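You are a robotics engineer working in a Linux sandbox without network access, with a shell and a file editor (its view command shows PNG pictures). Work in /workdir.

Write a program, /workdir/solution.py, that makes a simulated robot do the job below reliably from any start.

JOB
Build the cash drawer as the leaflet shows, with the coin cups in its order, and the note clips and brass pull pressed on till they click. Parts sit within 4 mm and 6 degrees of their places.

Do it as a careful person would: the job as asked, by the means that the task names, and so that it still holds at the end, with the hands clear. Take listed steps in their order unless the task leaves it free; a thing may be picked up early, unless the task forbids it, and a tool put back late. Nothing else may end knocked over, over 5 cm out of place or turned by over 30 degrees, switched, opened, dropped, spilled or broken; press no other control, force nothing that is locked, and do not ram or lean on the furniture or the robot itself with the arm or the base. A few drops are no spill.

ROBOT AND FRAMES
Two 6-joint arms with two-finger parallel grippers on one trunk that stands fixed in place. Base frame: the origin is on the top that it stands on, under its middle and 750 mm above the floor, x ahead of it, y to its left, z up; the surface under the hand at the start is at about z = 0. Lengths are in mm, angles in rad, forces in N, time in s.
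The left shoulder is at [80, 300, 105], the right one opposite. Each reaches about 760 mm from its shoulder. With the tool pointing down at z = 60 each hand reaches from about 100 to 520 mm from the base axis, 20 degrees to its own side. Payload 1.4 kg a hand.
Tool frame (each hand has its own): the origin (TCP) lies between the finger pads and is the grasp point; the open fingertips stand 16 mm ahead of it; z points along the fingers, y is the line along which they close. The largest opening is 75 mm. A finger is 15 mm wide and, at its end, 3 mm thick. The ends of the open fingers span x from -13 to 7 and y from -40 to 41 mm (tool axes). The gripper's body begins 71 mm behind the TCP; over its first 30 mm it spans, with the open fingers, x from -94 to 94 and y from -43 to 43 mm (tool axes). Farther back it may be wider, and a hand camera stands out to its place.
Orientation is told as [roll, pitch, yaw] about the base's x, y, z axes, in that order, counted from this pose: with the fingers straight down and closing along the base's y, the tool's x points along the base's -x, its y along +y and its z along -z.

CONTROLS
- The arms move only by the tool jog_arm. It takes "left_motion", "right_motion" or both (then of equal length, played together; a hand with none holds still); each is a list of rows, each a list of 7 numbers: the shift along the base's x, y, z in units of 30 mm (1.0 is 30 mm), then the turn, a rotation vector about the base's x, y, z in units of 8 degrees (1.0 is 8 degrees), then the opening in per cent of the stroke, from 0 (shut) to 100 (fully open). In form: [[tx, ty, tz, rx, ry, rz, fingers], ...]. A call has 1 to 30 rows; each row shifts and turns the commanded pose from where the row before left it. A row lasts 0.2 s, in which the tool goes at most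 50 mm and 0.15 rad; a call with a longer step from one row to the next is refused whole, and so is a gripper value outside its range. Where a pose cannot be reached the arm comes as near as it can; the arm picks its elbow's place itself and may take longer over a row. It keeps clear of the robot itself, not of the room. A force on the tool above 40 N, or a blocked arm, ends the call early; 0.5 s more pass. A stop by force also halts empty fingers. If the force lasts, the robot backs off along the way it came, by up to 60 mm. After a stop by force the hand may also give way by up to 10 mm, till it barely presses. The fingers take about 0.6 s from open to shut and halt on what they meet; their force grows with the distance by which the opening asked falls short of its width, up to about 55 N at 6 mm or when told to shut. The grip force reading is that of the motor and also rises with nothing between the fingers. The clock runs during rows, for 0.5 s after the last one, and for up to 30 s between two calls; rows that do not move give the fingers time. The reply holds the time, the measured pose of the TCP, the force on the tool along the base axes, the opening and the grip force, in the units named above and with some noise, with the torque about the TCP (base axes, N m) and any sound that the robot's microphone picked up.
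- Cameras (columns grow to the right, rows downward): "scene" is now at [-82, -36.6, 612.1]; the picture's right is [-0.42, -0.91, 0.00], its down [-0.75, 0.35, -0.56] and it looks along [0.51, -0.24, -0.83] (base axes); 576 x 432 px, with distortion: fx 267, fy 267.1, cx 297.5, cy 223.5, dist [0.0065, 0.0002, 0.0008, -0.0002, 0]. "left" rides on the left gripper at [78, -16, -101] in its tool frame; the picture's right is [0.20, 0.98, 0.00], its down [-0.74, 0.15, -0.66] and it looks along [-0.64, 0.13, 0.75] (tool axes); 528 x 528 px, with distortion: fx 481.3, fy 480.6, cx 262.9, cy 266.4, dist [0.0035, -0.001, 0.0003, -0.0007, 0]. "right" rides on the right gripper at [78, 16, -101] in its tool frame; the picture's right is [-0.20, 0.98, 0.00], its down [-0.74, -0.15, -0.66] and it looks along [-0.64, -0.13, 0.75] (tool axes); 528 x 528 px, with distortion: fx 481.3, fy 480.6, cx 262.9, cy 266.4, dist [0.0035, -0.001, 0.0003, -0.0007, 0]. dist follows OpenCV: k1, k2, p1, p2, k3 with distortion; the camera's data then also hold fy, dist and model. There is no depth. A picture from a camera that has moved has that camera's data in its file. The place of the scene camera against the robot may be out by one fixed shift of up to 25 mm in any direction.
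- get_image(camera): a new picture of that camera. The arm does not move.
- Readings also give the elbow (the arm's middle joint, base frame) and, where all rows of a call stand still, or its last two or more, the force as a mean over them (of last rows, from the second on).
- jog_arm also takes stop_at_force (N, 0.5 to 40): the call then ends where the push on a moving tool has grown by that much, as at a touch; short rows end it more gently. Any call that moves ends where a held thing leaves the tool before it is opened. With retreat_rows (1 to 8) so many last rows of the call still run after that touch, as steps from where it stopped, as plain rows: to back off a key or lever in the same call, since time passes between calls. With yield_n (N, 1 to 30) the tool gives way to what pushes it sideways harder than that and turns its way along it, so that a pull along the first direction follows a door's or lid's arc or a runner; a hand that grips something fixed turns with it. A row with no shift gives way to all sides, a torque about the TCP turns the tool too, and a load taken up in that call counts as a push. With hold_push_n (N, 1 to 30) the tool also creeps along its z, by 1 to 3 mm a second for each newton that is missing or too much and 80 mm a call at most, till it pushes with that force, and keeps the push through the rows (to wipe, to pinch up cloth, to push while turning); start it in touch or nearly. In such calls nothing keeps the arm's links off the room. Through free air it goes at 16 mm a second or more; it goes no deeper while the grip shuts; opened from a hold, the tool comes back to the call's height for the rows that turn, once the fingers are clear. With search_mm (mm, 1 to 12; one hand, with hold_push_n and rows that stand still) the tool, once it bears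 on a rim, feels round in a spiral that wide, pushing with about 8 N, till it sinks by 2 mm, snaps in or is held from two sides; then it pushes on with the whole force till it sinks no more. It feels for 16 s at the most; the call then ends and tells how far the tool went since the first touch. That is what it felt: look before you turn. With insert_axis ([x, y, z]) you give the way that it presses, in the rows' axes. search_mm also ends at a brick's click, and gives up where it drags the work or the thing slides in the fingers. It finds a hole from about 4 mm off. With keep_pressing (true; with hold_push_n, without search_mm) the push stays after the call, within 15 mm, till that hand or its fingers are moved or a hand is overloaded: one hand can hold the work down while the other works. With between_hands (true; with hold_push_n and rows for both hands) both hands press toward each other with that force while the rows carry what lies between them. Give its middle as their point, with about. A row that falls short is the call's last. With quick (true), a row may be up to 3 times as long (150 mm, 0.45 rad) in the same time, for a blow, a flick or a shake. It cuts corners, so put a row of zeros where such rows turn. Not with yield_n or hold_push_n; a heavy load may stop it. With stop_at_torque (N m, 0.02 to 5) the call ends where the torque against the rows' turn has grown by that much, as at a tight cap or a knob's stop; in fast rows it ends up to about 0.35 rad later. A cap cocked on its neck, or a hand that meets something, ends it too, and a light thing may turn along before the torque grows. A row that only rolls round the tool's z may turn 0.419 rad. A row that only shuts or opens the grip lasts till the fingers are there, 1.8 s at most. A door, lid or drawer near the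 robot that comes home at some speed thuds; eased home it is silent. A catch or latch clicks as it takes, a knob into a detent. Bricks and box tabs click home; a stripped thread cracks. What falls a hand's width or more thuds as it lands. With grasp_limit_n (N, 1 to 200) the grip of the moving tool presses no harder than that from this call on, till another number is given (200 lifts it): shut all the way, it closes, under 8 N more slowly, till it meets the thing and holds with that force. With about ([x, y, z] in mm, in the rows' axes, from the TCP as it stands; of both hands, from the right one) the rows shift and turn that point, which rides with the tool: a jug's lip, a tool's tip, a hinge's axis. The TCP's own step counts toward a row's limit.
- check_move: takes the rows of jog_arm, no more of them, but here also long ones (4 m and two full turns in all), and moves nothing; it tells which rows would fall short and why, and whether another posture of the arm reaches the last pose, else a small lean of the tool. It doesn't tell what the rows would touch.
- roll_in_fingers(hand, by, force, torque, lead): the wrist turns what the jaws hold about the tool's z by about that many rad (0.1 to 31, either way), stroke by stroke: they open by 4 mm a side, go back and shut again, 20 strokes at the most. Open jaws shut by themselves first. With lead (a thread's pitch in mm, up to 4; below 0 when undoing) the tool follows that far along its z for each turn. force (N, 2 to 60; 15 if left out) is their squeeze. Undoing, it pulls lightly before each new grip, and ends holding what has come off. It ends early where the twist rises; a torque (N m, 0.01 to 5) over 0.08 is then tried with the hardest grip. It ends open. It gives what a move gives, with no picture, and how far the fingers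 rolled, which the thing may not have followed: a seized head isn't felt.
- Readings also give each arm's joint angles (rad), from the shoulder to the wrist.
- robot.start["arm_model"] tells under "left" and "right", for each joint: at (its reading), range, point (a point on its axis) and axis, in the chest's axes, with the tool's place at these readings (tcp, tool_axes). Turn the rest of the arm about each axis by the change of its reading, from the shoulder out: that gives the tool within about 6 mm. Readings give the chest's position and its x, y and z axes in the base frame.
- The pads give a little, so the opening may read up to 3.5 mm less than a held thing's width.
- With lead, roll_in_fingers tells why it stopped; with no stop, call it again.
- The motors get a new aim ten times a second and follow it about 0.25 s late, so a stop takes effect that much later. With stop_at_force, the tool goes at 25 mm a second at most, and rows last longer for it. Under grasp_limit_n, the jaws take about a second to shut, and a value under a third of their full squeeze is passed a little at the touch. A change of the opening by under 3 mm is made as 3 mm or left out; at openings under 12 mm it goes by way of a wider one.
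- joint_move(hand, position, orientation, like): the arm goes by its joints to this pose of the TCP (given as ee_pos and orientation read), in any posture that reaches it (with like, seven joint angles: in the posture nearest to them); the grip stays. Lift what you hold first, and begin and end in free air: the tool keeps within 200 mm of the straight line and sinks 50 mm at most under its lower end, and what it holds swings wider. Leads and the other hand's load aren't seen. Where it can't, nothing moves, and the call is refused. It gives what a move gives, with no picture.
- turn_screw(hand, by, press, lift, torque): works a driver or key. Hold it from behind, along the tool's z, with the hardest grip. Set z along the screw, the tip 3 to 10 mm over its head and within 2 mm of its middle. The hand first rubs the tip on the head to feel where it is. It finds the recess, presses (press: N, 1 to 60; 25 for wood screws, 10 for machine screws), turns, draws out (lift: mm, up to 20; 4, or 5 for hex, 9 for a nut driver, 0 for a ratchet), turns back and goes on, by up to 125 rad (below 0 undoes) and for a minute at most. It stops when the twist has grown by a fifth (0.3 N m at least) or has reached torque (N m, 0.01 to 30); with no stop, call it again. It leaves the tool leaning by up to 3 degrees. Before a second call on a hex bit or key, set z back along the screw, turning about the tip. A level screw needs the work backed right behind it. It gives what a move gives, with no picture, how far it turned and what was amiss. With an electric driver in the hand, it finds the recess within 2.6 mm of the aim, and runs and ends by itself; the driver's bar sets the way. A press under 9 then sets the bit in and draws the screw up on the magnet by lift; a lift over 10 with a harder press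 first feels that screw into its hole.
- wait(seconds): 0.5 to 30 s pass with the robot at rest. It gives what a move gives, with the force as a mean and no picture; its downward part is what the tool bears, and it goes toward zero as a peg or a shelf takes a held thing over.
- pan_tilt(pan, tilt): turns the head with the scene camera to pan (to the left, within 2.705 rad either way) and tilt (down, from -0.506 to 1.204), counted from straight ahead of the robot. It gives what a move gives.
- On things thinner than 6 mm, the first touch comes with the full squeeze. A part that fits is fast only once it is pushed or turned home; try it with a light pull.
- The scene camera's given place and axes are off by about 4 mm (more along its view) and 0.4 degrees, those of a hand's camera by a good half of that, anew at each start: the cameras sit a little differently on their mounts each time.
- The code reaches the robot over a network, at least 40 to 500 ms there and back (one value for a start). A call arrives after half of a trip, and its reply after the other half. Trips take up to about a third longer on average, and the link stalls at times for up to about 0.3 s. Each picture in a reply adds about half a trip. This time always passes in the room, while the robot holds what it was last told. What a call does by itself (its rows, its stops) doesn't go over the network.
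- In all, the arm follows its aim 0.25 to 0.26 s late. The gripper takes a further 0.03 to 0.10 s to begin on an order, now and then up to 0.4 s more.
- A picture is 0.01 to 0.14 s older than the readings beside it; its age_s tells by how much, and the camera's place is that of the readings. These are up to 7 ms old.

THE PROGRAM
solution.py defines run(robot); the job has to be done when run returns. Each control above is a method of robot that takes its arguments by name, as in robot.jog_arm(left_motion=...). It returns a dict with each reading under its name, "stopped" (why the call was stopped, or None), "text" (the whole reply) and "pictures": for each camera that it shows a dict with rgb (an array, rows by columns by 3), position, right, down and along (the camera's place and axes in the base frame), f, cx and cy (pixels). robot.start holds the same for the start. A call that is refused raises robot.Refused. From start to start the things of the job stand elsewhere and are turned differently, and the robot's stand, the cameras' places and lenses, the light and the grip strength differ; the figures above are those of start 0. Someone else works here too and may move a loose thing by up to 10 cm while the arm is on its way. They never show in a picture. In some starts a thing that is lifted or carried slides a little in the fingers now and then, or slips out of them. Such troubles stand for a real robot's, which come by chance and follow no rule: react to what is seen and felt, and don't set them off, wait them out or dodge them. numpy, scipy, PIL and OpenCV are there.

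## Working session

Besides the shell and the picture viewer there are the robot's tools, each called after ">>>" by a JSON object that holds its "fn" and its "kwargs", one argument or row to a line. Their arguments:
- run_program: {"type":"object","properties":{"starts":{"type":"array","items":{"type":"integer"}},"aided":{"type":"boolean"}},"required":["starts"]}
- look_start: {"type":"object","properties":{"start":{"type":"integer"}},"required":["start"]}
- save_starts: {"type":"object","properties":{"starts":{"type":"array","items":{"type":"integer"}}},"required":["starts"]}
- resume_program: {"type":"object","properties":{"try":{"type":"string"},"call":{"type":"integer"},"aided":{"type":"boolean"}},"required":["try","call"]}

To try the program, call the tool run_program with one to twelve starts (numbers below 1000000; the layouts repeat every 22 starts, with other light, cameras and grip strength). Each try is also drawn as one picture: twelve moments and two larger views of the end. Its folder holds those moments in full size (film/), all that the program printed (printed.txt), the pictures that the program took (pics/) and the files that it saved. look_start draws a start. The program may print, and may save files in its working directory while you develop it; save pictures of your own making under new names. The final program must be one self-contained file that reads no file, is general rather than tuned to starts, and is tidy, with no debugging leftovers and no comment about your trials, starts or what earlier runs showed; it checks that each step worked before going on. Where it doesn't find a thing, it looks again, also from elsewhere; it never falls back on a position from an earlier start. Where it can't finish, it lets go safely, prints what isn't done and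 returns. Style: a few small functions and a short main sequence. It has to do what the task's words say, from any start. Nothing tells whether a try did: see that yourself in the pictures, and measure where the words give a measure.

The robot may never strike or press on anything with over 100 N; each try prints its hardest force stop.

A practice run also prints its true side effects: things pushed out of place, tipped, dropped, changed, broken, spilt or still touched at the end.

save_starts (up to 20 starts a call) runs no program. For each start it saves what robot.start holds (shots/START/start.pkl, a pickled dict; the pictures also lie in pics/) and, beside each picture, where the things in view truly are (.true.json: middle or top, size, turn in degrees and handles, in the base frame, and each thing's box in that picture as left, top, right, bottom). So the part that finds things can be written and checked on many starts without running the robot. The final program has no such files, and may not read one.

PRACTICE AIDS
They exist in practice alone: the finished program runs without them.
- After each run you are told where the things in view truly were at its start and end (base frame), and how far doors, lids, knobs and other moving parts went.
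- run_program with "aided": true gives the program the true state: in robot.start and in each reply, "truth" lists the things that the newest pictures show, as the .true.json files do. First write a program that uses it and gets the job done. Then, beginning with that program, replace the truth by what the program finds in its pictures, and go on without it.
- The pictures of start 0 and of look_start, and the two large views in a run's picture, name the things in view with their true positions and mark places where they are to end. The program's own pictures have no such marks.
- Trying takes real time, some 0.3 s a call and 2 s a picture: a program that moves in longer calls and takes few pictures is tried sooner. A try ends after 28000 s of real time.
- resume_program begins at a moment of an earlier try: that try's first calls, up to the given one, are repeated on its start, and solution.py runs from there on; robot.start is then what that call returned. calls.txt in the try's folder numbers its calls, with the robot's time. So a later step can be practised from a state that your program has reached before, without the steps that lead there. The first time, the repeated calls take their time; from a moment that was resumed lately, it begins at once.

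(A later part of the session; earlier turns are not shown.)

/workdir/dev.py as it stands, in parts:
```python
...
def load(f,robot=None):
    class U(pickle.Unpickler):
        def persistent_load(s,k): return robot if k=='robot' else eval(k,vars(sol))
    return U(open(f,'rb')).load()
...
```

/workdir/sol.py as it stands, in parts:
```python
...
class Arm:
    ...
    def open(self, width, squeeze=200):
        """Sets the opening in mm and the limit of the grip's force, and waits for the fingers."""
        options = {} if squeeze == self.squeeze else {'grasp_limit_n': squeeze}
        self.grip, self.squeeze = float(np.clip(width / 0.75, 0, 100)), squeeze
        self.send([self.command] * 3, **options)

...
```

```bash
cd /workdir && cat dev.py build.py sub.py lg.sh
```

```text
"""development wrapper: logging, checkpoints, truth"""
import os
os.environ.setdefault('OPENBLAS_NUM_THREADS','1')
import sys,pickle,time,io,copy,numpy as np,cv2
import sol
from sol import *
np.set_printoptions(precision=2,suppress=True,linewidth=200)
REG={id(v):k for k,v in vars(sol).items() if k.isupper() and isinstance(v,(Kind,Shape))}
REG.update({id(g):'%s.grasps[%d]'%(k,i) for k,v in vars(sol).items() if k.isupper() and hasattr(v,'grasps') for i,g in enumerate(v.grasps)})
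REG.update({id(v.shape):k+'.shape' for k,v in vars(sol).items() if k.isupper() and hasattr(v,'grasps')})
T0,CAP=time.time(),5400
class TimeUp(BaseException): pass
class Proxy:
    def __init__(s,robot,n=0): s._r=robot; s.start=robot.start; s.Refused=robot.Refused; s.n=n; s.truth=robot.start.get('truth'); s.t=0; s.pic=None
    def __getattr__(s,k):
        f=getattr(s._r,k)
        def g(**kw):
            if time.time()-T0>CAP or os.path.exists('/workdir/stop') or os.path.exists('stop'): raise TimeUp()
            try: r=f(**kw)
            except s.Refused as e: print('   REFUSED',k,s.n,e); s.n+=1; raise
            s.n+=1
            if isinstance(r,dict):
                if r.get('truth'): s.truth=r['truth']; s.truthn=s.n if k=='get_image' else 0
                s.t=r.get('time_s',s.t)
                if k=='get_image': s.pic=r['pictures'][kw['camera']]; s.picn=s.n; s.cam=kw['camera']
                elif k in('jog_arm','joint_move'):
                    extra=[l for l in r['text'].split('\n') if l and not l.startswith(('left_','right_','left j','right j','chest','head','time_s'))]
                    if extra: print('   [%d] %s'%(s.n,' / '.join(extra)[:300]))
            return r
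        return g
View.__getstate__=lambda s:{**vars(s),'maps':{}}
class P(pickle.Pickler):
    def persistent_id(s,o):
        if isinstance(o,Proxy) or type(o).__name__=='R': return 'robot'
        return REG.get(id(o))
def dump(o,f):
    with open(f,'wb') as h: P(h).dump(o)
def load(f,robot=None):
    class U(pickle.Unpickler):
        def persistent_load(s,k): return robot if k=='robot' else eval(k,vars(sol))
    return U(open(f,'rb')).load()
def overlay(view,bodies=None,scale=1):
    im=cv2.resize(view.rgb,None,fx=scale,fy=scale,interpolation=cv2.INTER_CUBIC)
    m=cv2.resize(view.open,None,fx=scale,fy=scale,interpolation=cv2.INTER_NEAREST)==0; im[m]=im[m]//2+[40,0,0]
    bodies=bodies or [n for n,_ in view.scene if isinstance(n,Body) and n.known]
    if bodies:
        o=view.outline(bodies,piece=8)
        for uv,t,w,b in zip(o.pixels,o.along,o.weight,o.body):
            p,q=[tuple(np.round(((uv+k*t*.55+.5)*scale-.5)*16).astype(int)) for k in(-1,1)]
            cv2.line(im,p,q,(0,255,0) if bodies[b].sure else (255,0,255),1,cv2.LINE_AA,4)
    return im if view.size[0]!=view.size[1] else im[::-1,::-1]
S=SimpleNamespace(world=None,quiet=False)
_fit,_snap=sol.fit,World.snap
def snap(self,arm=None):
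    v=_snap(self,arm); r=self.robot
    if isinstance(r,Proxy):
        pic=dict(r.pic); pic['rgb']=cv2.imencode('.png',pic['rgb'])[1]; v.n=r.n
        keep,self.overview=self.overview,None; dump((self,arm,pic),'v%04d.pkl'%r.n); self.overview=keep
    return v
def fit(view,bodies,*a,**k):
    t=time.time(); before=view.camera.pose; loc={b:b.local for b in bodies}; out=_fit(view,bodies,*a,**k)
    d=to_twist(inv(before)@view.camera.pose); n=getattr(view,'n',0)
    def moved(b):
        e=to_twist(inv(loc[b])@b.local); return '' if norm(e[:3])<.5 and norm(e[3:])<.01 else ' d%.1f/%.1f'%(norm(e[:3]),np.degrees(norm(e[3:])))
    if not S.quiet: print('  fit %d cam %.1fmm %.2fdeg %.1fs '%(n,norm(d[:3]),np.degrees(norm(d[3:])),time.time()-t)+', '.join('%s %.2f/%d%s'%(b.name[:7],s,w,moved(b)) for b,(s,w) in out.items() if w>1))
    if n and S.quiet!=2: cv2.imwrite('o%04d.jpg'%n,overlay(view)[...,::-1],[1,92])
    return out
sol.fit=fit; World.snap=snap
def replay(f):
    """world and view as they were when the picture was taken"""
    class R:
        def get_image(s,camera): return {'pictures':{camera:pic}}
    w,arm,pic=load(f,R()); pic['rgb']=cv2.imdecode(pic['rgb'],1)
    return w,arm,_snap(w,arm)
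def checkpoint(w,tag,extra=None):
    dump((w,extra),'ck%04d.pkl'%w.robot.n); print('CHECKPOINT',tag,w.robot.n,'t=%.0f'%w.robot.t)
def resume(robot,run,n):
    w,e=load('/workdir/runs/%s/ck%04d.pkl'%(run,n),Proxy(robot,n)); S.world=w
    return w,e
def show(T):
    return '(%.1f %.1f %.1f | %.2f %.2f %.2f)'%(*T[:3,3],*Rotation.from_matrix(T[:3,:3]).as_euler('xyz',degrees=True))
def calib(a):
    x=a.kalman.x; print(' ',a.side,'b',x[a.shift],'d',np.degrees(x[a.offset]),'k',x[a.scale]*100,'mount',x[a.camera.slots]*[1,1,1,57,57,57])
def truth_pose(t):
    T=pose(*t['centre'],yaw=t['yaw']+90); n=t['name']
    if 'cup' in n: return T@pose(z=-27)
    if 'clip' in n: return T@pose(39,0,17.5)
    if 'pull' in n: return T@pose(6.2,0,7)
    if 'divider' in n: return T@pose(yaw=-90)
    return T
def seed(w,things):
    """places from the truth"""
    by=lambda k:[t for t in things if k in t['name']]
    d=min(by('divider'),key=lambda t:t['centre'][0])['centre']; cx,cy=d[0]+69,d[1]+345
    w.jig.lay(pose(cx,cy),[.01,.01,.01,0,0,0]); w.case.lay(pose(cx,cy),[.1,.1,.01,0,0,.02],w.jig); w.rack.lay(pose(cx+21,cy-345),[3,3,.01,0,0,.5]); w.holder.lay(pose(cx+127,cy+315),[3,3,.01,0,0,.5])
    w.leaflet.lay(pose(cx+180,cy-240),[1,1,0,0,0,1])
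    for b,t in zip(w.boards,by('back')+by('rail')+by('divider')+by('front')):
        b.lay(truth_pose(t),[.7,2,.1,.1,1,.3],w.rack if abs(t['centre'][1]-cy+345)<10 and t['centre'][0]>cx-100 else None)
    for b,t in list(zip(w.cups,by('cup')))+list(zip(w.clips,by('clip')))+list(zip([w.pull],by('pull'))):
        T=truth_pose(t)
        if b.kind is CLIP and t['centre'][2]<16: T=pose(*t['centre'],yaw=t['yaw']+90)@pose(roll=90)@pose(39,0,17.5)
        b.lay(T,[4,4,.3,.3,.3,4])
    for b in w.bodies: b.sure=b.known

LOG=[]
_follow=Arm.follow
def follow(a,way,speed=40,force=np.zeros(3),still=1,free=False):
    q0=a.q
    try: out=_follow(a,way,speed,force,still,free)
    except Trouble: print('FOLLOW FAILED from',q0,'to',way[-1],'at',a.q,'cmd',a.command,show(a.pose)); raise
    return out
Arm.follow=follow
def wrap(name,before=None,after=None):
    f=getattr(sol,name)
    def g(*a,**k):
        if before: before(*a,**k)
        out=f(*a,**k)
        if after: after(out,*a,**k)
        return out
    setattr(sol,name,g); globals()[name]=g
def off(w,p): return show(inv(w.case.pose@p.goal)@p.pose) if p.goal is not None else ''
def at(w): return '[%d]'%w.robot.n if isinstance(w.robot,Proxy) else ''
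KEY={'back board':'back','cross rail':'rail','oak front':'front','brass pull':'pull','note clip':'clip','divider':'divider'}
def err(w,p):
    '''truth minus estimate, from the newest picture'''
    r=w.robot
    if not getattr(r,'truth',None) or getattr(r,'truthn',0)!=r.n: return ''
    ts=[t for t in r.truth if KEY.get(p.name,'cup') in t['name']]
    if not ts: return 'T none'
    t=min(ts,key=lambda t:norm(t['centre']-p.middle)); yaw=np.degrees(np.arctan2(p.pose[1,0],p.pose[0,0]))-(0 if p.kind is DIVIDER else 90)
    return 'T(%.1f %.1f %.1f|%.0f t%d) C(%.1f %.1f)'%(*(t['centre']-p.middle),(t['yaw']-yaw+90)%180-90,t['tilt'],w.case.pose[0,3]-339,(w.case.pose[1,3]+40)%50-25)
def timed(name,say):
    f=getattr(sol,name)
    def g(*a,**k):
        t=time.time(); out=f(*a,**k); print(say(out,*a,**k),'%.0fs'%(time.time()-t)); return out
    setattr(sol,name,g); globals()[name]=g
def tilt(T): return np.degrees(np.arccos(np.clip(-T[2,2],-1,1)))
timed('next_leg',lambda l,w,p,aside=False:'LEG %s %s %s grasp %d w%d c%.1f tilt %.0f skew %d -> %s'%(p.name,'ASIDE'*aside,l.arm.side,l.grasp.number,l.grasp.width,l.grasp.cost,tilt(p.pose@l.grasp.pose),[s is l.skew for s in SKEWS].index(True),'PASS '*len(l.passes)+('home tilt %.0f'%tilt(w.case.pose@p.goal@l.grasp.pose) if l.place is None else show(l.place))))
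wrap('look_at_load',None,lambda o,w,a:print('   in hand',at(w),show(a.load.local@a.grasp.pose),'off',off(w,a.load),err(w,a.load)))
wrap('hold',lambda a,p,g:print(' hold',at(a),'width',a.width,show(inv(p.pose@g.pose)@a.pose)))
wrap('work_in',None,lambda o,w,a,u=0:print('   WORKED to %.1f'%o,at(w),off(w,a.load)))
wrap('step_down',None,lambda o,w,a,s,d=9:print('   step',at(w),s,'top %.1f'%o[2],off(w,a.load),'F %.0f %.0f %.0f'%tuple(a.force),err(w,a.load)))
wrap('wedge_in',None,lambda o,w,a:print('   wedged',at(w),off(w,a.load),'F %.0f %.0f %.0f'%tuple(a.force)))
wrap('peck',lambda w,a,s,h:print('   peck',at(w),s))
wrap('come_over',None,lambda o,w,a,p,t:print('   over',at(w),err(w,p)))
wrap('find',lambda w,p:print('find',p.name,at(w)),lambda o,w,p:print('FOUND',p.name,at(w),show(p.pose)))
wrap('calibrate',None,lambda o,w,a:calib(a))
wrap('locate',lambda w,p:print('locate',p.name,at(w)),lambda o,w,p:print('LOCATED',p.name,at(w),show(p.pose)))
wrap('confirm',None,lambda o,w,p:o or print(' NOT CONFIRMED',p.name,at(w)))
wrap('examine',lambda w,p,x,e:print(' examine',x,at(w)))
import traceback
wrap('recover',lambda w,p:(isinstance(sys.exc_info()[1],(Trouble,type(None))) or traceback.print_exc(file=sys.stdout),print('RECOVER',at(w),[(a.side,a.width,bool(a.load)) for a in w.arms]),dump((w,None),'tr%04d.pkl'%w.robot.n)))
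wrap('pass_over',lambda w,a,o:print('PASS',at(w)),lambda r,w,a,o:print('PASSED',at(w),a.q,a.other.q))
wrap('meeting',None,lambda q,w,a,T,g,c=None:c or print('  meeting grasp %d %s'%([x is g for x in a.load.kind.grasps].index(True),q)))
wrap('read_leaflet',None,lambda o,w:(setattr(w,'read',True),print('LEAFLET',[c.colour for c in sorted(w.cups,key=lambda c:-c.goal[1,3])],at(w))))
wrap('has_moved',None,lambda o,w,v,p:o and print('HAS MOVED',p.name,at(w)))
wrap('get_ready',None,lambda o,w:checkpoint(w,'ready'))
wrap('advance',None,lambda o,w,p:p.fitted and checkpoint(w,'FITTED '+p.name))
wrap('fit_in',lambda w,a:setattr(S,'p',a.load),lambda o,w,a:print(' PLACED',at(w),S.p.sure,S.p.clicked,off(w,S.p),'%.1f'%norm(astray(w,S.p)).max(),err(w,S.p)))
_wp=sol.weigh_poses
def weigh_poses(w,v,p,*a):
    q=S.quiet; S.quiet=2
    try: tr=_wp(w,v,p,*a)
    finally: S.quiet=q
    if tr and not q:
        second=max([x.score for x in tr if apart(p,x.pose,tr[0].pose)>10],default=0)
        print('  weigh %d %.2f/%d score %d rival %d'%(getattr(v,'n',0),tr[0].share,tr[0].weight,tr[0].score,second),show(tr[0].pose),'' if looks_right(w,v,p,tr[0].pose) else 'COLOUR')
    return tr
sol.weigh_poses=weigh_poses
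_tb=sol.try_board
def try_board(*a):
    q=S.quiet; S.quiet=2
    try: t=_tb(*a)
    finally: S.quiet=q
    if t.score>8*len(a[1]) and not q: print('  board %d views %.2f/%d score %d'%(len(a[1]),t.share,t.weight,t.score),show(t.pose))
    return t
sol.try_board=try_board
wrap('examine_board',lambda w,p,x,e:print(' examine',x,at(w)))
_tp=sol.try_pose
def try_pose(*a,**k):
    q=S.quiet; S.quiet=2
    try: return _tp(*a,**k)
    finally: S.quiet=q
sol.try_pose=try_pose
_push=Arm.push
def push(a,force=0):
    _push(a,force)
    if force: print('   press',at(a),force,off(S.world,a.load) if a.load else show(a.pose),'F',a.force)
Arm.push=push
_travel=World.travel
def travel(w,a,goal,**k):
    try: return _travel(w,a,goal,**k)
    except Trouble as e:
        print('TRAVEL FAILED',e,at(w),a.side,a.q,show(a.pose),'->',goal,show(a.forward(goal)),'room',w.room(a,np.array([a.q,goal])))
        if isinstance(w.robot,Proxy): dump((w,a,goal),'travel%d.pkl'%w.robot.n)
        raise
World.travel=travel
_init=World.__init__
def init(w,r): _init(w,r); S.world=w
World.__init__=init
def main(robot):
    import traceback
    out=sys.stdout; sys.stdout=open('log.txt','w',buffering=1); t0=time.time()
    try:
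        if os.path.exists('/workdir/from.txt'):
            r,f=[l.split() for l in open('/workdir/from.txt') if l.split()[0].split('start')[1]==os.getcwd().split('start')[1].split('_')[0]][0]; robot=Proxy(robot,int(f[2:])); w,_=load('/workdir/runs/%s/%s.pkl'%(r,f),robot); S.world=w
            sol.World=lambda r:(setattr(sol,'World',World),w)[1]; sol.get_ready=lambda w:f[:2]=='tr' and sol.recover(w,[p for p in w.parts if not p.fitted][0])
            for b in w.bodies: b.patience=26
            if hasattr(w,'read'): sol.read_leaflet=lambda w:0
        else: robot=Proxy(robot)
        if os.path.exists('/workdir/hook.py'): exec(open('/workdir/hook.py').read(),globals())
        sol.run(robot)
    except TimeUp: print('TIME UP')
    except Exception: traceback.print_exc(file=sys.stdout)
    print('END t=%.0f calls=%d real=%.0f cpu=%.0f mem=%d'%(robot.t,robot.n,time.time()-t0,time.process_time(),__import__('resource').getrusage(0).ru_maxrss/1024))
    sys.stdout=out; print(''.join(open('log.txt').readlines()[-2:]))
import glob,sys
src=''.join(open(f).read() for f in sorted(glob.glob('/workdir/src/*.py')))
open('/workdir/sol.py','w').write(src)
if len(sys.argv)>1: open('/workdir/solution.py','w').write(src)
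def sub(f,a,b):
    s=open(f).read(); assert s.count(a)>=1,(f,a); open(f,'w').write(s.replace(a,b,1))
def cut(f,a,b,new):
    s=open(f).read(); i=s.index(a); j=s.index(b,i+1) if b else len(s); open(f,'w').write(s[:i]+new+s[j:])
# usage: lg.sh RUN [pattern-to-drop]
grep -v "^  fit\|^$\|^locate\|   in hand\|\] aim \|   press \|^ hold\|CHECKPOINT\|${2:-zzzz}" runs/$1/log.txt | cut -c1-${3:-150}
```

```bash
cd /workdir && rm -f hook.py && ls shots | tr '\n' ' ' && python - <<'E'
import json,glob
for s in range(21):
    fs=glob.glob(f'shots/{s}/pics/*scene*.true.json')
    if not fs: print(s,'none'); continue
    d=json.load(open(fs[0]))
    th=d if isinstance(d,list) else d.get('things',d)
    print(s,[(t['name'][:9],[round(x) for x in t.get('centre',t.get('top',[0]))],round(t.get('yaw',0))) for t in th if any(k in t['name'] for k in('back','rail','divider','front'))])
E
```

```text
0 1 10 11 12 13 14 15 16 17 18 19 2 3 4 5 6 7 8 9 0 [('notched c', [346, -560, 23], -90), ('drawer di', [270, -560, 29], -90), ('drawer di', [308, -560, 29], -90), ('grooved b', [388, -560, 32], -90), ('oak drawe', [440, -560, 41], -90)]
1 [('notched c', [346, -560, 23], -90), ('drawer di', [270, -560, 29], -90), ('drawer di', [308, -560, 29], -90), ('grooved b', [388, -560, 32], -90), ('oak drawe', [141, -439, 35], 95)]
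2 [('notched c', [296, -510, 23], -90), ('drawer di', [220, -510, 29], -90), ('drawer di', [258, -510, 29], -90), ('grooved b', [338, -510, 32], -90), ('oak drawe', [390, -510, 41], -90)]
3 [('notched c', [346, -360, 23], -90), ('drawer di', [270, -360, 29], -90), ('drawer di', [308, -360, 29], -90), ('grooved b', [388, -360, 32], -90), ('oak drawe', [440, -360, 41], -90)]
4 [('notched c', [346, -360, 23], -90), ('drawer di', [270, -360, 29], -90), ('drawer di', [308, -360, 29], -90), ('grooved b', [388, -360, 32], -90), ('oak drawe', [440, -360, 41], -90)]
5 [('notched c', [346, -560, 23], -90), ('drawer di', [270, -560, 29], -90), ('drawer di', [308, -560, 29], -90), ('grooved b', [388, -560, 32], -90), ('oak drawe', [440, -560, 41], -90)]
6 [('notched c', [346, -460, 23], -90), ('drawer di', [270, -460, 29], -90), ('drawer di', [308, -460, 29], -90), ('grooved b', [388, -460, 32], -90), ('oak drawe', [440, -460, 41], -90)]
7 [('notched c', [346, -260, 23], -90), ('drawer di', [270, -260, 29], -90), ('drawer di', [308, -260, 29], -90), ('grooved b', [388, -260, 32], -90), ('oak drawe', [440, -260, 41], -90)]
8 [('notched c', [346, -510, 23], -90), ('drawer di', [270, -510, 29], -90), ('drawer di', [308, -510, 29], -90), ('grooved b', [388, -510, 32], -90), ('oak drawe', [440, -510, 41], -90)]
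9 [('notched c', [346, -560, 23], -90), ('drawer di', [270, -560, 29], -90), ('drawer di', [308, -560, 29], -90), ('grooved b', [388, -560, 32], -90), ('oak drawe', [440, -560, 41], -90)]
10 [('notched c', [346, -510, 23], -90), ('drawer di', [270, -510, 29], -90), ('drawer di', [308, -510, 29], -90), ('grooved b', [388, -510, 32], -90), ('oak drawe', [440, -510, 41], -90)]
11 [('notched c', [346, -560, 23], -90), ('drawer di', [270, -560, 29], -90), ('drawer di', [308, -560, 29], -90), ('grooved b', [388, -560, 32], -90), ('oak drawe', [440, -560, 41], -90)]
12 [('notched c', [346, -610, 23], -90), ('drawer di', [270, -610, 29], -90), ('drawer di', [308, -610, 29], -90), ('grooved b', [388, -610, 32], -90), ('oak drawe', [440, -610, 41], -90)]
13 [('notched c', [346, -610, 23], -90), ('drawer di', [270, -610, 29], -90), ('drawer di', [308, -610, 29], -90), ('grooved b', [388, -610, 32], -90), ('oak drawe', [440, -610, 41], -90)]
14 [('notched c', [346, -560, 23], -90), ('drawer di', [270, -560, 29], -90), ('drawer di', [308, -560, 29], -90), ('grooved b', [388, -560, 32], -90), ('oak drawe', [440, -560, 41], -90)]
15 [('notched c', [346, -510, 23], -90), ('drawer di', [270, -510, 29], -90), ('drawer di', [308, -510, 29], -90), ('grooved b', [388, -510, 32], -90), ('oak drawe', [440, -510, 41], -90)]
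16 [('notched c', [346, -460, 23], -90), ('drawer di', [270, -460, 29], -90), ('drawer di', [308, -460, 29], -90), ('grooved b', [388, -460, 32], -90), ('oak drawe', [440, -460, 41], -90)]
17 [('notched c', [346, -510, 23], -90), ('drawer di', [270, -510, 29], -90), ('drawer di', [308, -510, 29], -90), ('grooved b', [388, -510, 32], -90), ('oak drawe', [440, -510, 41], -90)]
18 [('notched c', [346, -560, 23], -90), ('drawer di', [270, -560, 29], -90), ('drawer di', [308, -560, 29], -90), ('grooved b', [388, -560, 32], -90), ('oak drawe', [440, -560, 41], -90)]
19 [('notched c', [346, -560, 23], -90), ('drawer di', [270, -560, 29], -90), ('drawer di', [308, -560, 29], -90), ('grooved b', [388, -560, 32], -90), ('oak drawe', [440, -560, 41], -90)]
20 none
```

```bash
cd /workdir && sh lg.sh 047_start67 zzz 170 | head -90
```

```text
  right b [-10.07   2.42  -4.73] d [ 0.58 -0.07 -0.85 -1.6   0.18 -1.47] k [ 0.15  0.76 -0.04 -0.39  0.34 -0.16] mount [ 2.39 -0.94 -0.34 -0.01 -0.02 -0.22]
  left b [ 6.85 -2.93  2.15] d [-0.39 -0.16  1.25  1.38  1.02 -1.82] k [ 0.17  0.34  0.26 -0.36  0.1  -0.27] mount [-0.12  1.04  0.3  -0.04 -0.08 -0.04]
 NOT CONFIRMED oak front [49]
 NOT CONFIRMED brass pull [53]
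 NOT CONFIRMED note clip [57]
find oak front [61]
 examine [ 442.4  -557.21   41.23] [61]
 examine [ 450 -480   15] [69]
  board 4 views 0.77/202 score 65 (550.8 -447.5 13.6 | 5.16 85.55 11.06)
FOUND oak front [77] (552.0 -447.1 9.4 | -5.50 89.90 0.11)
find red cup [77]
 examine [102.54 135.72  15.  ] [81]
  weigh 83 0.73/109 score 124 rival 101 (95.7 128.9 -0.6 | -2.95 -0.49 -49.65) 
FOUND red cup [83] (97.5 130.7 -0.2 | -0.75 -0.13 -49.60)
find green cup [83]
 examine [ 140.79 -203.66   15.  ] [87]
  weigh 90 0.68/77 score 81 rival 80 (134.3 -201.8 0.5 | 1.24 -2.72 147.88) 
  weigh 92 0.65/109 score 108 rival 90 (138.9 -200.4 -1.2 | 0.05 -0.09 151.51) 
FOUND green cup [92] (138.8 -199.7 -0.2 | 0.02 -0.08 151.38)
find blue cup [92]
 examine [227.38  77.34  15.  ] [97]
  weigh 99 0.76/117 score 125 rival 106 (219.8 75.7 -2.1 | -1.30 -0.26 -2.39) 
FOUND blue cup [99] (219.1 76.3 -0.3 | -0.35 -0.06 -2.18)
find yellow cup [99]
 examine [186.29 -73.36  15.  ] [103]
  weigh 105 0.78/124 score 87 rival 59 (168.8 -66.8 -3.5 | -1.28 0.34 -178.00) 
FOUND yellow cup [105] (167.7 -68.0 -0.8 | -0.40 0.02 -177.81)
find black cup [105]
 examine [ 88.22 -67.28  15.  ] [109]
  weigh 111 0.79/125 score 110 rival 85 (82.1 -63.5 -1.6 | -1.22 -0.97 -175.74) 
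FOUND black cup [111] (81.9 -64.2 -0.4 | -0.25 -0.56 -175.58)
find white cup [111]
 examine [310.66 143.11  15.  ] [115]
  weigh 117 0.75/124 score 106 rival 88 (304.7 138.4 -0.3 | -1.08 -1.32 -102.18) 
FOUND white cup [117] (304.9 138.9 -0.2 | -0.36 -0.41 -101.99)
find note clip [117]
 examine [418.56  88.5   45.  ] [117]
  weigh 119 0.62/22 score -4 rival 0 (456.6 99.5 53.2 | -0.22 -3.44 -179.61) 
  weigh 121 0.58/59 score 16 rival 0 (460.4 100.7 49.3 | -1.35 1.08 179.72) 
  weigh 123 0.51/33 score -43 rival 0 (454.4 106.6 37.3 | 1.27 0.55 -179.75) COLOUR
  weigh 125 0.46/15 score 8 rival 4 (370.3 0.8 49.3 | 1.24 0.24 175.55) 
  weigh 127 0.62/14 score 8 rival 7 (372.6 20.6 13.6 | -92.19 3.17 137.75) 
  weigh 129 0.74/56 score 30 rival 20 (365.7 4.1 13.1 | -89.61 -0.55 -5.15) 
 examine [364.75   9.51  15.  ] [133]
  weigh 135 0.75/73 score 38 rival 26 (366.4 2.4 10.8 | -92.53 0.09 -7.45) 
  weigh 137 0.79/61 score 30 rival 11 (365.5 4.7 12.4 | -89.70 0.18 -5.91) 
FOUND note clip [137] (365.4 4.8 12.8 | -89.97 0.02 -5.90)
find brass pull [137]
 examine [407.34  -5.4   21.55] [137]
  weigh 139 0.58/44 score -57 rival -57 (403.6 -6.0 34.9 | -4.80 -18.99 0.14) COLOUR
  weigh 141 0.71/49 score -53 rival -54 (399.5 -8.1 36.5 | 1.97 -5.14 2.80) COLOUR
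 examine [230.55 162.3   15.  ] [146]
  weigh 148 0.82/47 score 87 rival 65 (231.6 167.9 16.2 | 0.13 0.92 89.66) 
  weigh 150 0.81/71 score 97 rival 66 (231.3 168.0 14.8 | 0.79 0.62 89.75) 
FOUND brass pull [150] (231.8 167.6 16.1 | 0.03 0.03 89.46)
LEG back board  right grasp 27 w12 c0.0 tilt 8 skew 0 -> home tilt 8 8s
   over [158] T(3.0 0.2 -0.2|-0 t0) C(-5.0 -0.3)
   step [172] [0. 0.] top 49.1 (-0.1 1.0 49.0 | -0.07 -0.07 0.09) F 4 1 1 T(1.7 -1.3 -2.0|-0 t1) C(-2.6 -1.3)
   step [174] [0. 0.] top 41.9 (0.2 0.5 41.9 | 0.01 -0.14 0.14) F 4 1 1 T(1.3 -0.8 -1.9|-0 t0) C(-2.5 -1.3)
   step [176] [0. 0.] top 30.6 (-0.1 0.7 30.6 | -0.00 -0.14 -0.00) F 1 1 1 T(1.5 -0.9 -1.6|-0 t0) C(-2.5 -1.3)
   step [178] [0. 0.] top 22.3 (0.2 0.7 22.1 | 0.08 -0.07 0.15) F 0 2 2 T(1.2 -1.1 -1.1|-1 t0) C(-2.4 -1.3)
   step [180] [0. 0.] top 13.8 (0.2 0.8 13.7 | 0.05 -0.17 0.03) F 2 2 2 T(1.3 -1.2 -0.7|-0 t0) C(-2.4 -1.2)
   step [182] [0. 0.] top 7.9 (0.2 0.7 7.1 | 0.31 -0.16 0.19) F -1 1 3 T(1.3 -1.1 -1.1|-1 t0) C(-2.4 -1.2)
   step [184] [0. 0.] top 1.9 (0.3 0.5 1.4 | 0.16 -0.24 -0.16) F 1 -0 3 T(1.1 -1.9 -1.4|-0 t0) C(-2.4 -1.2)
   step [186] [0. 0.] top 1.5 (0.3 0.6 1.2 | 0.11 -0.23 -0.06) F 3 0 7 T(1.2 -1.0 -1.2|-0 t0) C(-2.4 -1.2)
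   WORKED to 1.5 [186] (0.3 0.6 1.2 | 0.11 -0.23 -0.06)
 PLACED [191] True False (0.7 -0.5 0.6 | -0.05 0.00 -0.29) 1.6 T(1.0 0.2 -0.6|-0 t0) C(-2.8 -1.5)
LEG cross rail  right grasp 21 w6 c0.0 tilt 0 skew 0 -> home tilt 0 8s
   over [199] T(-0.4 1.1 -0.0|-0 t0) C(-2.7 -1.5)
   step [211] [0. 0.] top 49.8 (0.7 0.8 49.7 | -0.02 0.29 -0.04) F -0 1 2 T(1.4 1.3 1.3|-0 t0) C(-2.6 -1.8)
   step [213] [0. 0.] top 42.8 (0.3 -0.4 42.5 | 0.12 -0.51 0.04) F 5 1 2 T(1.8 1.5 1.5|-1 t1) C(-2.6 -1.8)
   step [215] [0. 0.] top 32.8 (0.3 -0.0 32.7 | -0.04 0.20 -0.14) F -0 -1 2 T(1.7 1.1 1.3|-0 t0) C(-2.5 -1.7)
   step [217] [0. 0.] top 23.4 (0.3 -0.3 23.3 | 0.05 0.16 0.03) F -0 -0 2 T(1.7 1.3 1.7|-0 t0) C(-2.5 -1.7)
   step [219] [0. 0.] top 12.3 (0.3 -0.2 12.2 | -0.01 0.47 -0.17) F -0 -1 2 T(1.6 1.3 1.8|-0 t0) C(-2.4 -1.7)
   step [221] [0. 0.] top 1.1 (0.3 0.2 1.0 | 0.03 0.39 -0.03) F 1 0 2 T(1.6 0.8 1.0|-0 t0) C(-2.4 -1.7)
   step [223] [0. 0.] top -1.1 (0.1 -0.3 -1.4 | 0.14 0.17 -0.11) F 3 -0 12 T(1.8 1.3 1.4|-0 t0) C(-2.3 -1.7)
   WORKED to -1.1 [223] (0.1 -0.3 -1.4 | 0.14 0.17 -0.11)
 PLACED [228] True False (-0.1 0.4 0.1 | -0.03 -0.03 -0.03) 0.5 T(1.6 0.8 -0.1|-0 t0) C(-2.1 -2.0)
LEG divider  right grasp 12 w6 c0.0 tilt 0 skew 0 -> home tilt 0 7s
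   over [236] T(-0.4 1.3 -0.1|-0 t0) C(-2.1 -1.9)
   step [252] [0.5 0. ] top 50.9 (1.8 1.0 50.7 | 0.08 -0.12 0.00) F 0 -1 2 T(1.1 1.6 0.3|-0 t1) C(-2.1 -1.6)
   step [254] [0.5 0. ] top 50.9 (1.5 0.8 48.9 | 0.54 -1.17 0.01) F 4 2 5 T(1.4 1.8 0.1|-0 t2) C(-2.1 -1.6)
   step [256] [1.57 0.84] top 50.6 (1.9 0.9 48.6 | 0.46 -1.18 -0.03) F -2 -0 7 T(1.0 1.6 0.4|-0 t2) C(-2.1 -1.6)
   peck [256] [-1.6  0. ]
   step [262] [-1.6  0. ] top 43.9 (-2.1 -0.6 43.7 | -0.06 -0.08 -0.28) F -0 -1 2 T(1.0 1.2 0.3|-0 t1) C(-2.1 -1.5)
   step [264] [-0.13 -0.58] top 35.8 (0.3 -1.0 35.4 | 0.08 -0.22 0.02) F -0 1 2 T(1.5 1.6 0.6|-0 t1) C(-2.1 -1.6)
   step [266] [ 0.92 -0.35] top 27.0 (0.8 -0.6 26.8 | -0.08 -0.13 -0.06) F 0 0 2 T(1.1 1.2 0.2|-0 t1) C(-2.1 -1.5)
   step [268] [ 1.55 -0.21] top 18.5 (0.5 -0.0 18.4 | 0.20 -0.07 -0.11) F -0 0 2 T(1.3 1.6 0.6|-0 t1) C(-2.1 -1.5)
   step [270] [ 1.93 -0.13] top 9.6 (0.5 -0.5 9.4 | -0.08 0.10 0.24) F -0 1 2 T(2.4 2.1 0.6|-1 t1) C(-2.1 -1.6)
   step [272] [ 2.16 -0.08] top 0.6 (0.6 -0.2 -0.3 | -0.20 0.54 -0.07) F 2 0 4 T(2.3 1.8 0.3|-0 t0) C(-2.1 -1.6)
```

```bash
cd /workdir && for r in 035_start23 041_start1; do sh lg.sh $r zzz 170 | awk '/find oak/,/FOUND oak/' | head -30; done; sh lg.sh 047_start67 zzz 170 | awk '/LEG oak|find oak|oak front/' | head; ls runs | tail -40 | tr '\n' ' '; df -h /workdir | tail -1
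```

```text
find oak front [61]
 examine [ 404.68 -571.38   40.  ] [61]
  weigh 63 0.69/27 score 12 rival 12 (-42.7 -834.7 12.3 | -27.10 -89.32 -74.75) 
  weigh 65 0.31/5 score 8 rival 8 (124.8 -618.5 41.2 | -0.18 0.07 -38.29) 
  weigh 67 0.73/23 score 19 rival 17 (310.0 -961.5 15.1 | -86.09 -86.65 81.99) 
  weigh 69 0.51/42 score -120 rival -141 (389.6 -566.3 25.0 | 9.39 3.47 14.05) 
 examine [ 412.38 -778.81   15.  ] [73]
  weigh 75 0.52/33 score -14 rival -16 (405.6 -579.8 58.2 | -6.71 -2.38 1.34) 
  weigh 77 0.43/49 score -20 rival -22 (403.3 -571.2 41.5 | -2.69 -2.72 -7.32) 
 examine [ 510.7  -122.92   15.  ] [77]
  weigh 79 0.00/0 score -6 rival -6 (404.7 -571.4 40.0 | -0.48 -3.64 -0.86) 
  weigh 81 0.55/57 score 11 rival 0 (554.2 -58.1 15.2 | 109.95 -86.39 57.05) 
 examine [ 140.65 -296.7    15.  ] [81]
  weigh 86 0.79/57 score 89 rival 87 (138.0 -438.4 35.2 | 0.24 -0.44 -175.06) 
  weigh 88 0.77/48 score 58 rival 54 (141.0 -439.9 34.6 | 0.33 0.16 -175.43) 
  weigh 90 0.77/81 score 103 rival 103 (138.4 -439.1 34.6 | -0.37 0.26 4.75) 
  weigh 92 0.77/52 score 59 rival 57 (139.3 -439.4 33.8 | 0.34 0.52 -175.53) 
  weigh 94 0.81/69 score 96 rival 95 (139.2 -438.7 35.3 | 0.22 -0.36 -175.35) 
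FOUND oak front [94] (139.1 -438.8 35.0 | 0.13 -0.14 -175.37)
find oak front [69]
 examine [ 439.76 -559.42   40.99] [69]
  weigh 71 0.30/93 score -54 rival -57 (429.4 -559.3 39.3 | 2.39 5.72 1.26) 
  weigh 73 0.38/105 score -65 rival -68 (445.6 -561.5 44.1 | -2.19 1.45 4.78) 
 examine [ 419.18 -775.88   15.  ] [77]
  weigh 79 0.45/21 score -1 rival -3 (441.8 -559.2 54.1 | -2.49 0.95 4.60) 
  weigh 81 0.32/35 score -12 rival -17 (439.8 -558.8 43.5 | 0.62 0.28 -4.21) 
 examine [ 484.53 -774.94   15.  ] [81]
  weigh 83 0.23/30 score -74 rival -95 (439.1 -553.5 33.2 | 4.18 -1.21 2.98) 
  weigh 85 0.62/105 score 80 rival 79 (505.0 -855.7 8.7 | 168.77 86.86 -101.05) 
 examine [ 518.72 -123.43   15.  ] [85]
  weigh 87 0.00/0 score 6 rival 6 (439.8 -559.4 41.0 | 0.64 -0.02 -0.21) 
  weigh 89 0.00/0 score 6 rival 5 (439.8 -559.4 41.0 | 0.64 -0.02 -0.21) 
  weigh 98 0.40/14 score 12 rival 11 (45.2 -578.6 11.8 | -103.49 88.15 167.61) 
  weigh 104 0.80/118 score 107 rival 105 (140.4 -428.1 37.0 | -0.10 -0.72 -175.57) 
 examine [ 140.35 -428.07   36.98] [104]
FOLLOW FAILED from [-1.75 -0.    1.55  1.1   1.57 -1.49] to [ 1.2   0.84  0.48  1.24  1.21 -1.02] at [ 1.2   0.88  0.38  1.28  1.2  -1.02] cmd [ 1.2   0.85  0.48  1.25  1
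TRAVEL FAILED the left arm was held back [108] left [ 1.2   0.88  0.38  1.28  1.2  -1.02] (248.0 -224.5 184.6 | 158.58 30.66 38.91) -> [ 1.2   0.84  0.48  1.24  1.21 -1.0
  weigh 113 0.84/79 score 55 rival 54 (136.9 -439.8 33.1 | -0.34 4.74 4.89) 
 examine [ 136.87 -439.84   33.13] [113]
  weigh 118 0.80/74 score 97 rival 95 (139.9 -438.1 35.5 | 0.32 -0.61 -175.14) 
  weigh 120 0.77/37 score 49 rival 49 (140.0 -438.4 36.0 | -0.23 0.42 4.87) 
  weigh 122 0.79/54 score 62 rival 59 (140.8 -440.1 34.3 | 0.33 0.23 -175.19) 
  weigh 124 0.77/71 score 94 rival 93 (140.5 -439.3 35.2 | 0.24 -0.52 -175.11) 
  weigh 126 0.80/71 score 97 rival 96 (140.1 -439.9 34.9 | 0.36 -0.42 -175.04) 
FOUND oak front [126] (140.2 -439.5 35.0 | 0.18 -0.18 -175.08)
 NOT CONFIRMED oak front [49]
find oak front [61]
FOUND oak front [77] (552.0 -447.1 9.4 | -5.50 89.90 0.11)
oak front: no grasp gets at it
LOCATED oak front [327] (551.9 -446.2 6.5 | -7.15 87.96 -1.59)
oak front: no grasp gets at it
LOCATED oak front [335] (553.0 -445.8 6.1 | -0.60 86.05 5.24)
oak front: no grasp gets at it
LOCATED oak front [341] (551.4 -447.4 10.9 | -5.37 81.76 -0.23)
oak front: no grasp gets at it
046_start0 046_start3 047_start67 047_start68 047_start72 047_start74 047_start75 047_start77 047_start80 047_start81 047_start84 047_start85 047_start86 048_start2 049_start112 049_start134 049_start156 049_start178 049_start2 049_start200 049_start222 049_start24 049_start46 049_start68 049_start90 050_start112 050_start2 050_start24 050_start46 050_start68 050_start90 051_start112 051_start134 051_start156 051_start178 051_start2 051_start24 051_start46 051_start68 051_start90 /dev/vda        252G   24G   59G  29% /
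```

```bash
cd /workdir && cat src/d_vision.py | sed -n 1,254p
```

```text
# ---------------------------------------------------------------- pictures

DIRECTIONS = 12
LOG_COLOUR = np.array([[0.33, 0.33, 0.33], [1, 0, -1], [0.7, -1.4, 0.7]], np.float32)


class Outline(SimpleNamespace):
    """Pieces of visible edges: points and runs in the camera's frame, pixels, normals, weights."""


class View:
    """An undistorted picture. `scene` lists what is in it, as (node, shape) pairs."""

    def __init__(self, picture, camera, scene):
        self.camera, self.scene, self.maps = camera, scene, {}
        self.focal = np.array([picture['f'], picture.get('fy', picture['f'])])
        self.centre = np.array([picture['cx'], picture['cy']])
        self.size = np.array(picture['rgb'].shape[1::-1])
        K = np.c_[np.r_[np.diag(self.focal), [[0, 0]]], np.r_[self.centre, 1]]
        grid = cv2.initUndistortRectifyMap(K, np.array(picture.get('dist', np.zeros(5))), None, K, self.size, cv2.CV_32FC1)
        self.rgb = cv2.remap(picture['rgb'], *grid, cv2.INTER_CUBIC, borderMode=cv2.BORDER_REPLICATE)
        self.colour = np.log(self.rgb.astype(np.float32) + 20) @ LOG_COLOUR.T
        self.open = np.ones(self.size[::-1], np.uint8)

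    def pixels(self, points):
        return points[..., :2] / np.maximum(points[..., 2:], 5) * self.focal + self.centre

    def project(self, points):
        return self.pixels(apply(inv(self.camera.pose), points))

    def rays(self, pixels):
        return np.c_[(pixels - self.centre) / self.focal, np.ones(len(pixels))]

    def on_level(self, pixels, z):
        """Where the rays of pixels meet a height."""
        T = self.camera.pose
        rays = self.rays(pixels) @ T[:3, :3].T
        return T[:3, 3] + rays * (z - T[2, 3]) / np.minimum(rays[:, 2:], -1e-3)

    def lookup(self, image, pixels):
        """Values of an image at pixels, zero outside it."""
        u, v = np.moveaxis(np.rint(pixels).astype(int), -1, 0)
        inside = (u >= 0) & (v >= 0) & (u < self.size[0]) & (v < self.size[1])
        return image[v * inside, u * inside] * inside

    def paint(self, image, shape, T, value):
        for corners in shape.solids:
            points = apply(inv(self.camera.pose) @ T, corners)
            ahead, behind = points[points[:, 2] > 20][:, None], points[points[:, 2] <= 20]
            cuts = ahead + (behind - ahead) * (ahead[..., 2:] - 20) / (ahead[..., 2:] - behind[:, 2:])
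            if len(ahead):
                pixels = self.pixels(np.r_[ahead[:, 0], cuts.reshape(-1, 3)])
                cv2.fillConvexPoly(image, cv2.convexHull(np.rint(pixels).astype(np.int32)), value)
        return image

    def cast(self, placed, pixels):
        """Depth, normal and index of the nearest of (shape, pose) pairs under each pixel."""
        rays = self.rays(pixels)
        depth, normal, index = np.full(len(rays), 1e5), np.zeros((len(rays), 3)), np.full(len(rays), -1)
        for k, (shape, T) in enumerate(placed):
            for corners, planes in zip(shape.solids, shape.planes):
                points = apply(T, corners)
                if points[:, 2].max() < 5:
                    continue
                drawn = self.pixels(points)
                near = np.nonzero(((pixels >= drawn.min(0)) & (pixels <= drawn.max(0))).all(1) | (points[:, 2].min() < 5))[0]
                if not len(near):
                    continue
                normals = planes[:, :3] @ T[:3, :3].T
                slope = rays[near] @ normals.T + 1e-12
                meet = (normals @ T[:3, 3] - planes[:, 3]) / slope
                entries = np.where(slope < 0, meet, -1e9)
                entry = entries.max(1)
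                hit = (entry > 0) & (entry < np.where(slope < 0, 1e9, meet).min(1)) & (entry < depth[near])
                depth[near[hit]], normal[near[hit]], index[near[hit]] = entry[hit], normals[entries.argmax(1)[hit]], k
        return depth, normal, index

    def outline(self, bodies, piece=10, beyond=0):
        """The edges of bodies that should show; `beyond` widens the picture and sees through the robot."""
        to_camera = inv(self.camera.pose)
        scene = [(body, body.shape) for body in bodies]
        scene += [(node, shape) for node, shape in self.scene
                  if node not in bodies and (node.known if isinstance(node, Body) else not beyond)]
        placed = [(shape, to_camera @ node.pose) for node, shape in scene]
        columns = []
        for k, (shape, T) in enumerate(placed[:len(bodies)]):
            points, runs, edge = shape.edge_pieces(piece * np.median(norm(apply(T, shape.corners))) / self.focal[0])
            columns.append((points, apply(T, points), runs @ T[:3, :3].T, edge, np.full(len(edge), k), edge >= shape.solid_edges))
        local, points, runs, edge, body, drawn = (np.concatenate(column) for column in zip(*columns))
        pixels = self.pixels(points)
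        along = self.pixels(points + runs) - pixels
        keep = (points[:, 2] > 20) & (norm(along) > 0.8)
        keep &= ((pixels > 2 - beyond) & (pixels < self.size - 3 + beyond)).all(1) if beyond else self.lookup(self.open, pixels) > 0
        keep = np.nonzero(keep)[0]
        across = along[keep, ::-1] * [1, -1] / norm(along[keep])[:, None]
        probes = (pixels[keep] + np.array([0, -0.7, 0.7, -3, 3])[:, None, None] * across).reshape(-1, 2)
        depth, normal, index = self.cast(placed, probes)
        hits, normal = (self.rays(probes) * depth[:, None]).reshape(5, -1, 3), normal.reshape(5, -1, 3)
        index = index.reshape(5, -1)

        def differ(a, b):
            bent = ((normal[a] * normal[b]).sum(1) < 0.85) | (np.abs(((hits[a] - hits[b]) * normal[a]).sum(1)) > 1.2)
            return (index[a] != index[b]) | (index[a] >= 0) & bent
        shows = (hits[0, :, 2] > points[keep, 2] - 0.5) & (differ(1, 2) | drawn[keep]) & (index[1:3] == body[keep]).any(0)
        shows = np.nonzero(shows)[0]
        shows = shows[np.unique(np.c_[pixels[keep] / 2, np.abs(across[:, 0]) * 3][shows].round(), axis=0, return_index=True)[1]]
        weight = np.minimum(1, norm(along[keep]) * 2 / piece) * np.where(differ(1, 3) | differ(2, 4), 0.3, 1)
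        keep = keep[shows]
        return Outline(local=local[keep], points=points[keep], runs=runs[keep], pixels=pixels[keep], along=along[keep],
                       across=across[shows], weight=weight[shows], edge=edge[keep], body=body[keep])

    def edges_near(self, outline, reach):
        """Offsets and strengths of the four clearest picture edges across each piece."""
        steps = np.arange(-reach - 1.5, reach + 1.51, 0.5)
        grid = (outline.pixels[:, None, None] + steps[:, None, None] * outline.across[:, None, None]
                + np.linspace(-0.8, 0.8, 5)[:, None] * outline.along[:, None, None]).astype(np.float32)
        flat = grid.reshape(len(grid), -1, 2)
        colour = cv2.remap(self.colour, flat, None, cv2.INTER_LINEAR).reshape(*grid.shape[:3], 3).mean(2)
        usable = cv2.remap(self.open, flat, None, cv2.INTER_NEAREST).reshape(grid.shape[:3]).min(2)
        change = norm(colour[:, 4:] - colour[:, :-4]) * usable[:, 2:-2]
        a, b, c = change[:, :-2], change[:, 1:-1], change[:, 2:]
        strength = np.where((b > a) & (b >= c) & (a > 0) & (c > 0), b, 0)
        offset = steps[3:-3] + 0.25 * (a - c) / np.minimum(a - 2 * b + c, -1e-9) * (strength > 0)
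        best = np.argsort(-strength, axis=1)[:, :4]
        return np.take_along_axis(offset, best, 1), np.take_along_axis(strength, best, 1)

    def edge_maps(self, blur):
        """Edge strength by direction, spread over `blur` pixels and near zero on average."""
        if None not in self.maps:
            smooth = cv2.GaussianBlur(self.colour, (0, 0), 0.8)
            dx, dy = cv2.Sobel(smooth, -1, 1, 0, ksize=1), cv2.Sobel(smooth, -1, 0, 1, ksize=1)
            y, x = np.mgrid[-5:6, -5:6]
            maps = []
            for angle in np.arange(DIRECTIONS) * np.pi / DIRECTIONS:
                c, s = float(np.cos(angle)), float(np.sin(angle))
                kernel = np.exp(-((x * c + y * s) / 0.6) ** 2 / 2 - ((y * c - x * s) / 3) ** 2 / 2)
                maps.append(cv2.transform(cv2.filter2D(dx * c + dy * s, -1, kernel / kernel.sum()) ** 2, np.ones((1, 3))))
            maps = np.array(maps)
            self.maps[None] = maps / (maps + 0.005) * (maps / (maps.max(0) + 1e-9)) ** 3 * self.open
        if blur not in self.maps:
            usable, window, maps = self.open.astype(np.float32), (20 + 6 * blur,) * 2, []
            for strength in self.maps[None]:
                strength = cv2.GaussianBlur(cv2.dilate(strength, np.ones((blur // 2 * 2 + 1,) * 2)), (0, 0), blur * 0.6)
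                maps.append((strength - 0.7 * cv2.blur(strength * usable, window) / (cv2.blur(usable, window) + 1e-3)) * usable)
            self.maps[blur] = np.pad(maps, ((0, 0), (1, 1), (1, 1))).astype(np.float16)
        return self.maps[blur]

    def edge_score(self, outline, moves, blur):
        """How well an outline lies on picture edges after each of some moves in the camera's frame."""
        maps, count, scores = self.edge_maps(blur), len(outline.points), []
        ends = np.r_[outline.points, outline.points + outline.runs]
        ends = np.c_[ends, np.ones(2 * count)].T.astype(np.float32)
        lens = np.c_[np.r_[np.diag(self.focal), [[0, 0]]], np.r_[self.centre, 1], np.zeros(3)]
        for first in range(0, len(moves), 400):
            u, v, depth = ((lens @ moves[first:first + 400]).astype(np.float32) @ ends).swapaxes(0, 1)
            u, v = u / np.maximum(depth, 5), v / np.maximum(depth, 5)
            angle = np.arctan2(u[:, count:] - u[:, :count], v[:, :count] - v[:, count:])
            rows = np.clip(v[:, :count] + 1.5, 0, self.size[1] + 1).astype(int)
            columns = np.clip(u[:, :count] + 1.5, 0, self.size[0] + 1).astype(int)
            scores.append(maps[np.rint(angle * (DIRECTIONS / np.pi)).astype(int) % DIRECTIONS, rows, columns] @ outline.weight)
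        return np.concatenate(scores)

    def relative(self, body):
        """A body's pose in the camera's frame, and how its twist there depends on the filter's state."""
        T = inv(self.camera.pose) @ body.pose
        return T, adjoint(T) @ body.jacobian() - self.camera.jacobian()

    def slopes(self, outline):
        """Pixels across each piece for each part of a twist in the camera's frame."""
        scaled = outline.across * self.focal / outline.points[:, 2:]
        slope = np.c_[scaled, -(scaled * outline.points[:, :2]).sum(1) / outline.points[:, 2]]
        return np.c_[slope, np.cross(outline.points, slope)]


def anneal(score, size, blurs, first=3000, keep=40, children=25):
    """Maximises score(samples of a unit normal, blur), from coarse to fine."""
    random = np.random.default_rng(0)
    samples, step = np.r_[np.zeros((1, size)), random.normal(size=(first, size))], 0.35
    for blur in blurs:
        best = samples[np.argsort(-score(samples, blur))[:keep]]
        jumps = random.normal(size=(keep, children, size)) * random.uniform(0.2, 1.3, (keep, children, 1)) * step
        samples, step = np.r_[best, (best[:, None] + jumps).reshape(-1, size)], step * 0.72
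    return samples[score(samples, blurs[-1]).argmax()]


def coarse_state(view, bodies):
    """The filter state that best lays the bodies, taken as one, on the picture's edges."""
    kalman = view.camera.kalman
    outline = view.outline(bodies, piece=14, beyond=40)
    if len(outline.points) < 6:
        return kalman.x
    T, J = view.relative(bodies[np.bincount(outline.body, outline.weight).argmax()])
    cov, slopes = J @ kalman.cov @ J.T, view.slopes(outline)
    doubt = np.sqrt(np.percentile(((slopes @ cov) * slopes).sum(1), 75))
    if doubt < 2:
        return kalman.x
    pivot = pose(*outline.points.mean(0))
    J = adjoint(inv(pivot)) @ J
    root = np.linalg.cholesky(J @ kalman.cov @ J.T + np.eye(6) * 1e-10)

    def score(samples, blur):
        moves = pivot @ from_twist(samples @ root.T) @ inv(pivot)
        return view.edge_score(outline, moves, blur) - 0.25 * (samples ** 2).sum(1)
    best = anneal(score, 6, [blur for blur in (10, 10, 6, 6, 4, 4, 2, 2, 1, 1) if blur < doubt], int(min(4000, doubt * 200)))
    return kalman.x + kalman.cov @ J.T @ np.linalg.solve(root.T, best)


def fit(view, bodies, least=0.4, roughness=0.2):
    """Corrects the filter by the edges of bodies. Returns each body's share of edges found and edges due.

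    The correction is kept only if the share of all is at least `least`.
    """
    kalman = view.camera.kalman
    prior, support = kalman.x, {body: (0, 0) for body in bodies}
    kalman.x = coarse_state(view, bodies)
    for reach, gate in (6, 2.5), (4, 1.4), (3, 0.8):
        outline = view.outline(bodies)
        if outline.weight.sum() < 3:
            kalman.x = prior
            return support
        offsets, strengths = view.edges_near(outline, reach)
        strengths = strengths ** 2 / (strengths ** 2 + 0.06 ** 2) * np.sqrt(strengths / (strengths.max(1, keepdims=True) + 1e-9))
        shown, member = np.unique(outline.body, return_inverse=True)
        J = np.vstack([view.relative(bodies[k])[1] for k in shown])
        H = (np.eye(len(shown))[member][:, :, None] * view.slopes(outline)[:, None]).reshape(len(member), -1)
        _, edge, count = np.unique(outline.edge * 100 + member, return_inverse=True, return_counts=True)
        variance = gate ** 2 + np.minimum(count[edge], 8) * (roughness * view.focal[0] / outline.points[:, 2]) ** 2
        cov, start, step = J @ kalman.cov @ J.T, J @ (kalman.x - prior), np.zeros(len(J))
        for width in np.linspace(1.5, 1, 6) * gate:
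            odds = strengths * np.exp(-0.5 * ((offsets - (H @ step)[:, None]) / width) ** 2)
            found = odds.sum(1) / (odds.sum(1) + 0.15)
            weighted = H.T * found * outline.weight / variance
            gain = np.linalg.inv(np.eye(len(J)) + weighted @ H @ cov)
            pull = gain @ weighted @ ((odds * offsets).sum(1) / (odds.sum(1) + 1e-9) + H @ start)
            step = cov @ pull - start
        kalman.x = prior + kalman.cov @ J.T @ pull
    for k, body in enumerate(bodies):
        weight = outline.weight * (outline.body == k)
        support[body] = (weight @ found / max(weight.sum(), 1e-9), weight.sum())
    if overall(support)[0] < least:
        kalman.x = prior
    else:
        link = kalman.cov @ J.T
        shrink = link @ gain @ weighted @ H @ link.T
        kalman.cov = kalman.cov - (shrink + shrink.T) / 2
    return support


def overall(support):
    """The share of edges found and the edges due, over all bodies of a fit."""
    shares, weights = np.transpose(list(support.values()))
    return shares @ weights / max(weights.sum(), 1e-9), weights.sum()
```

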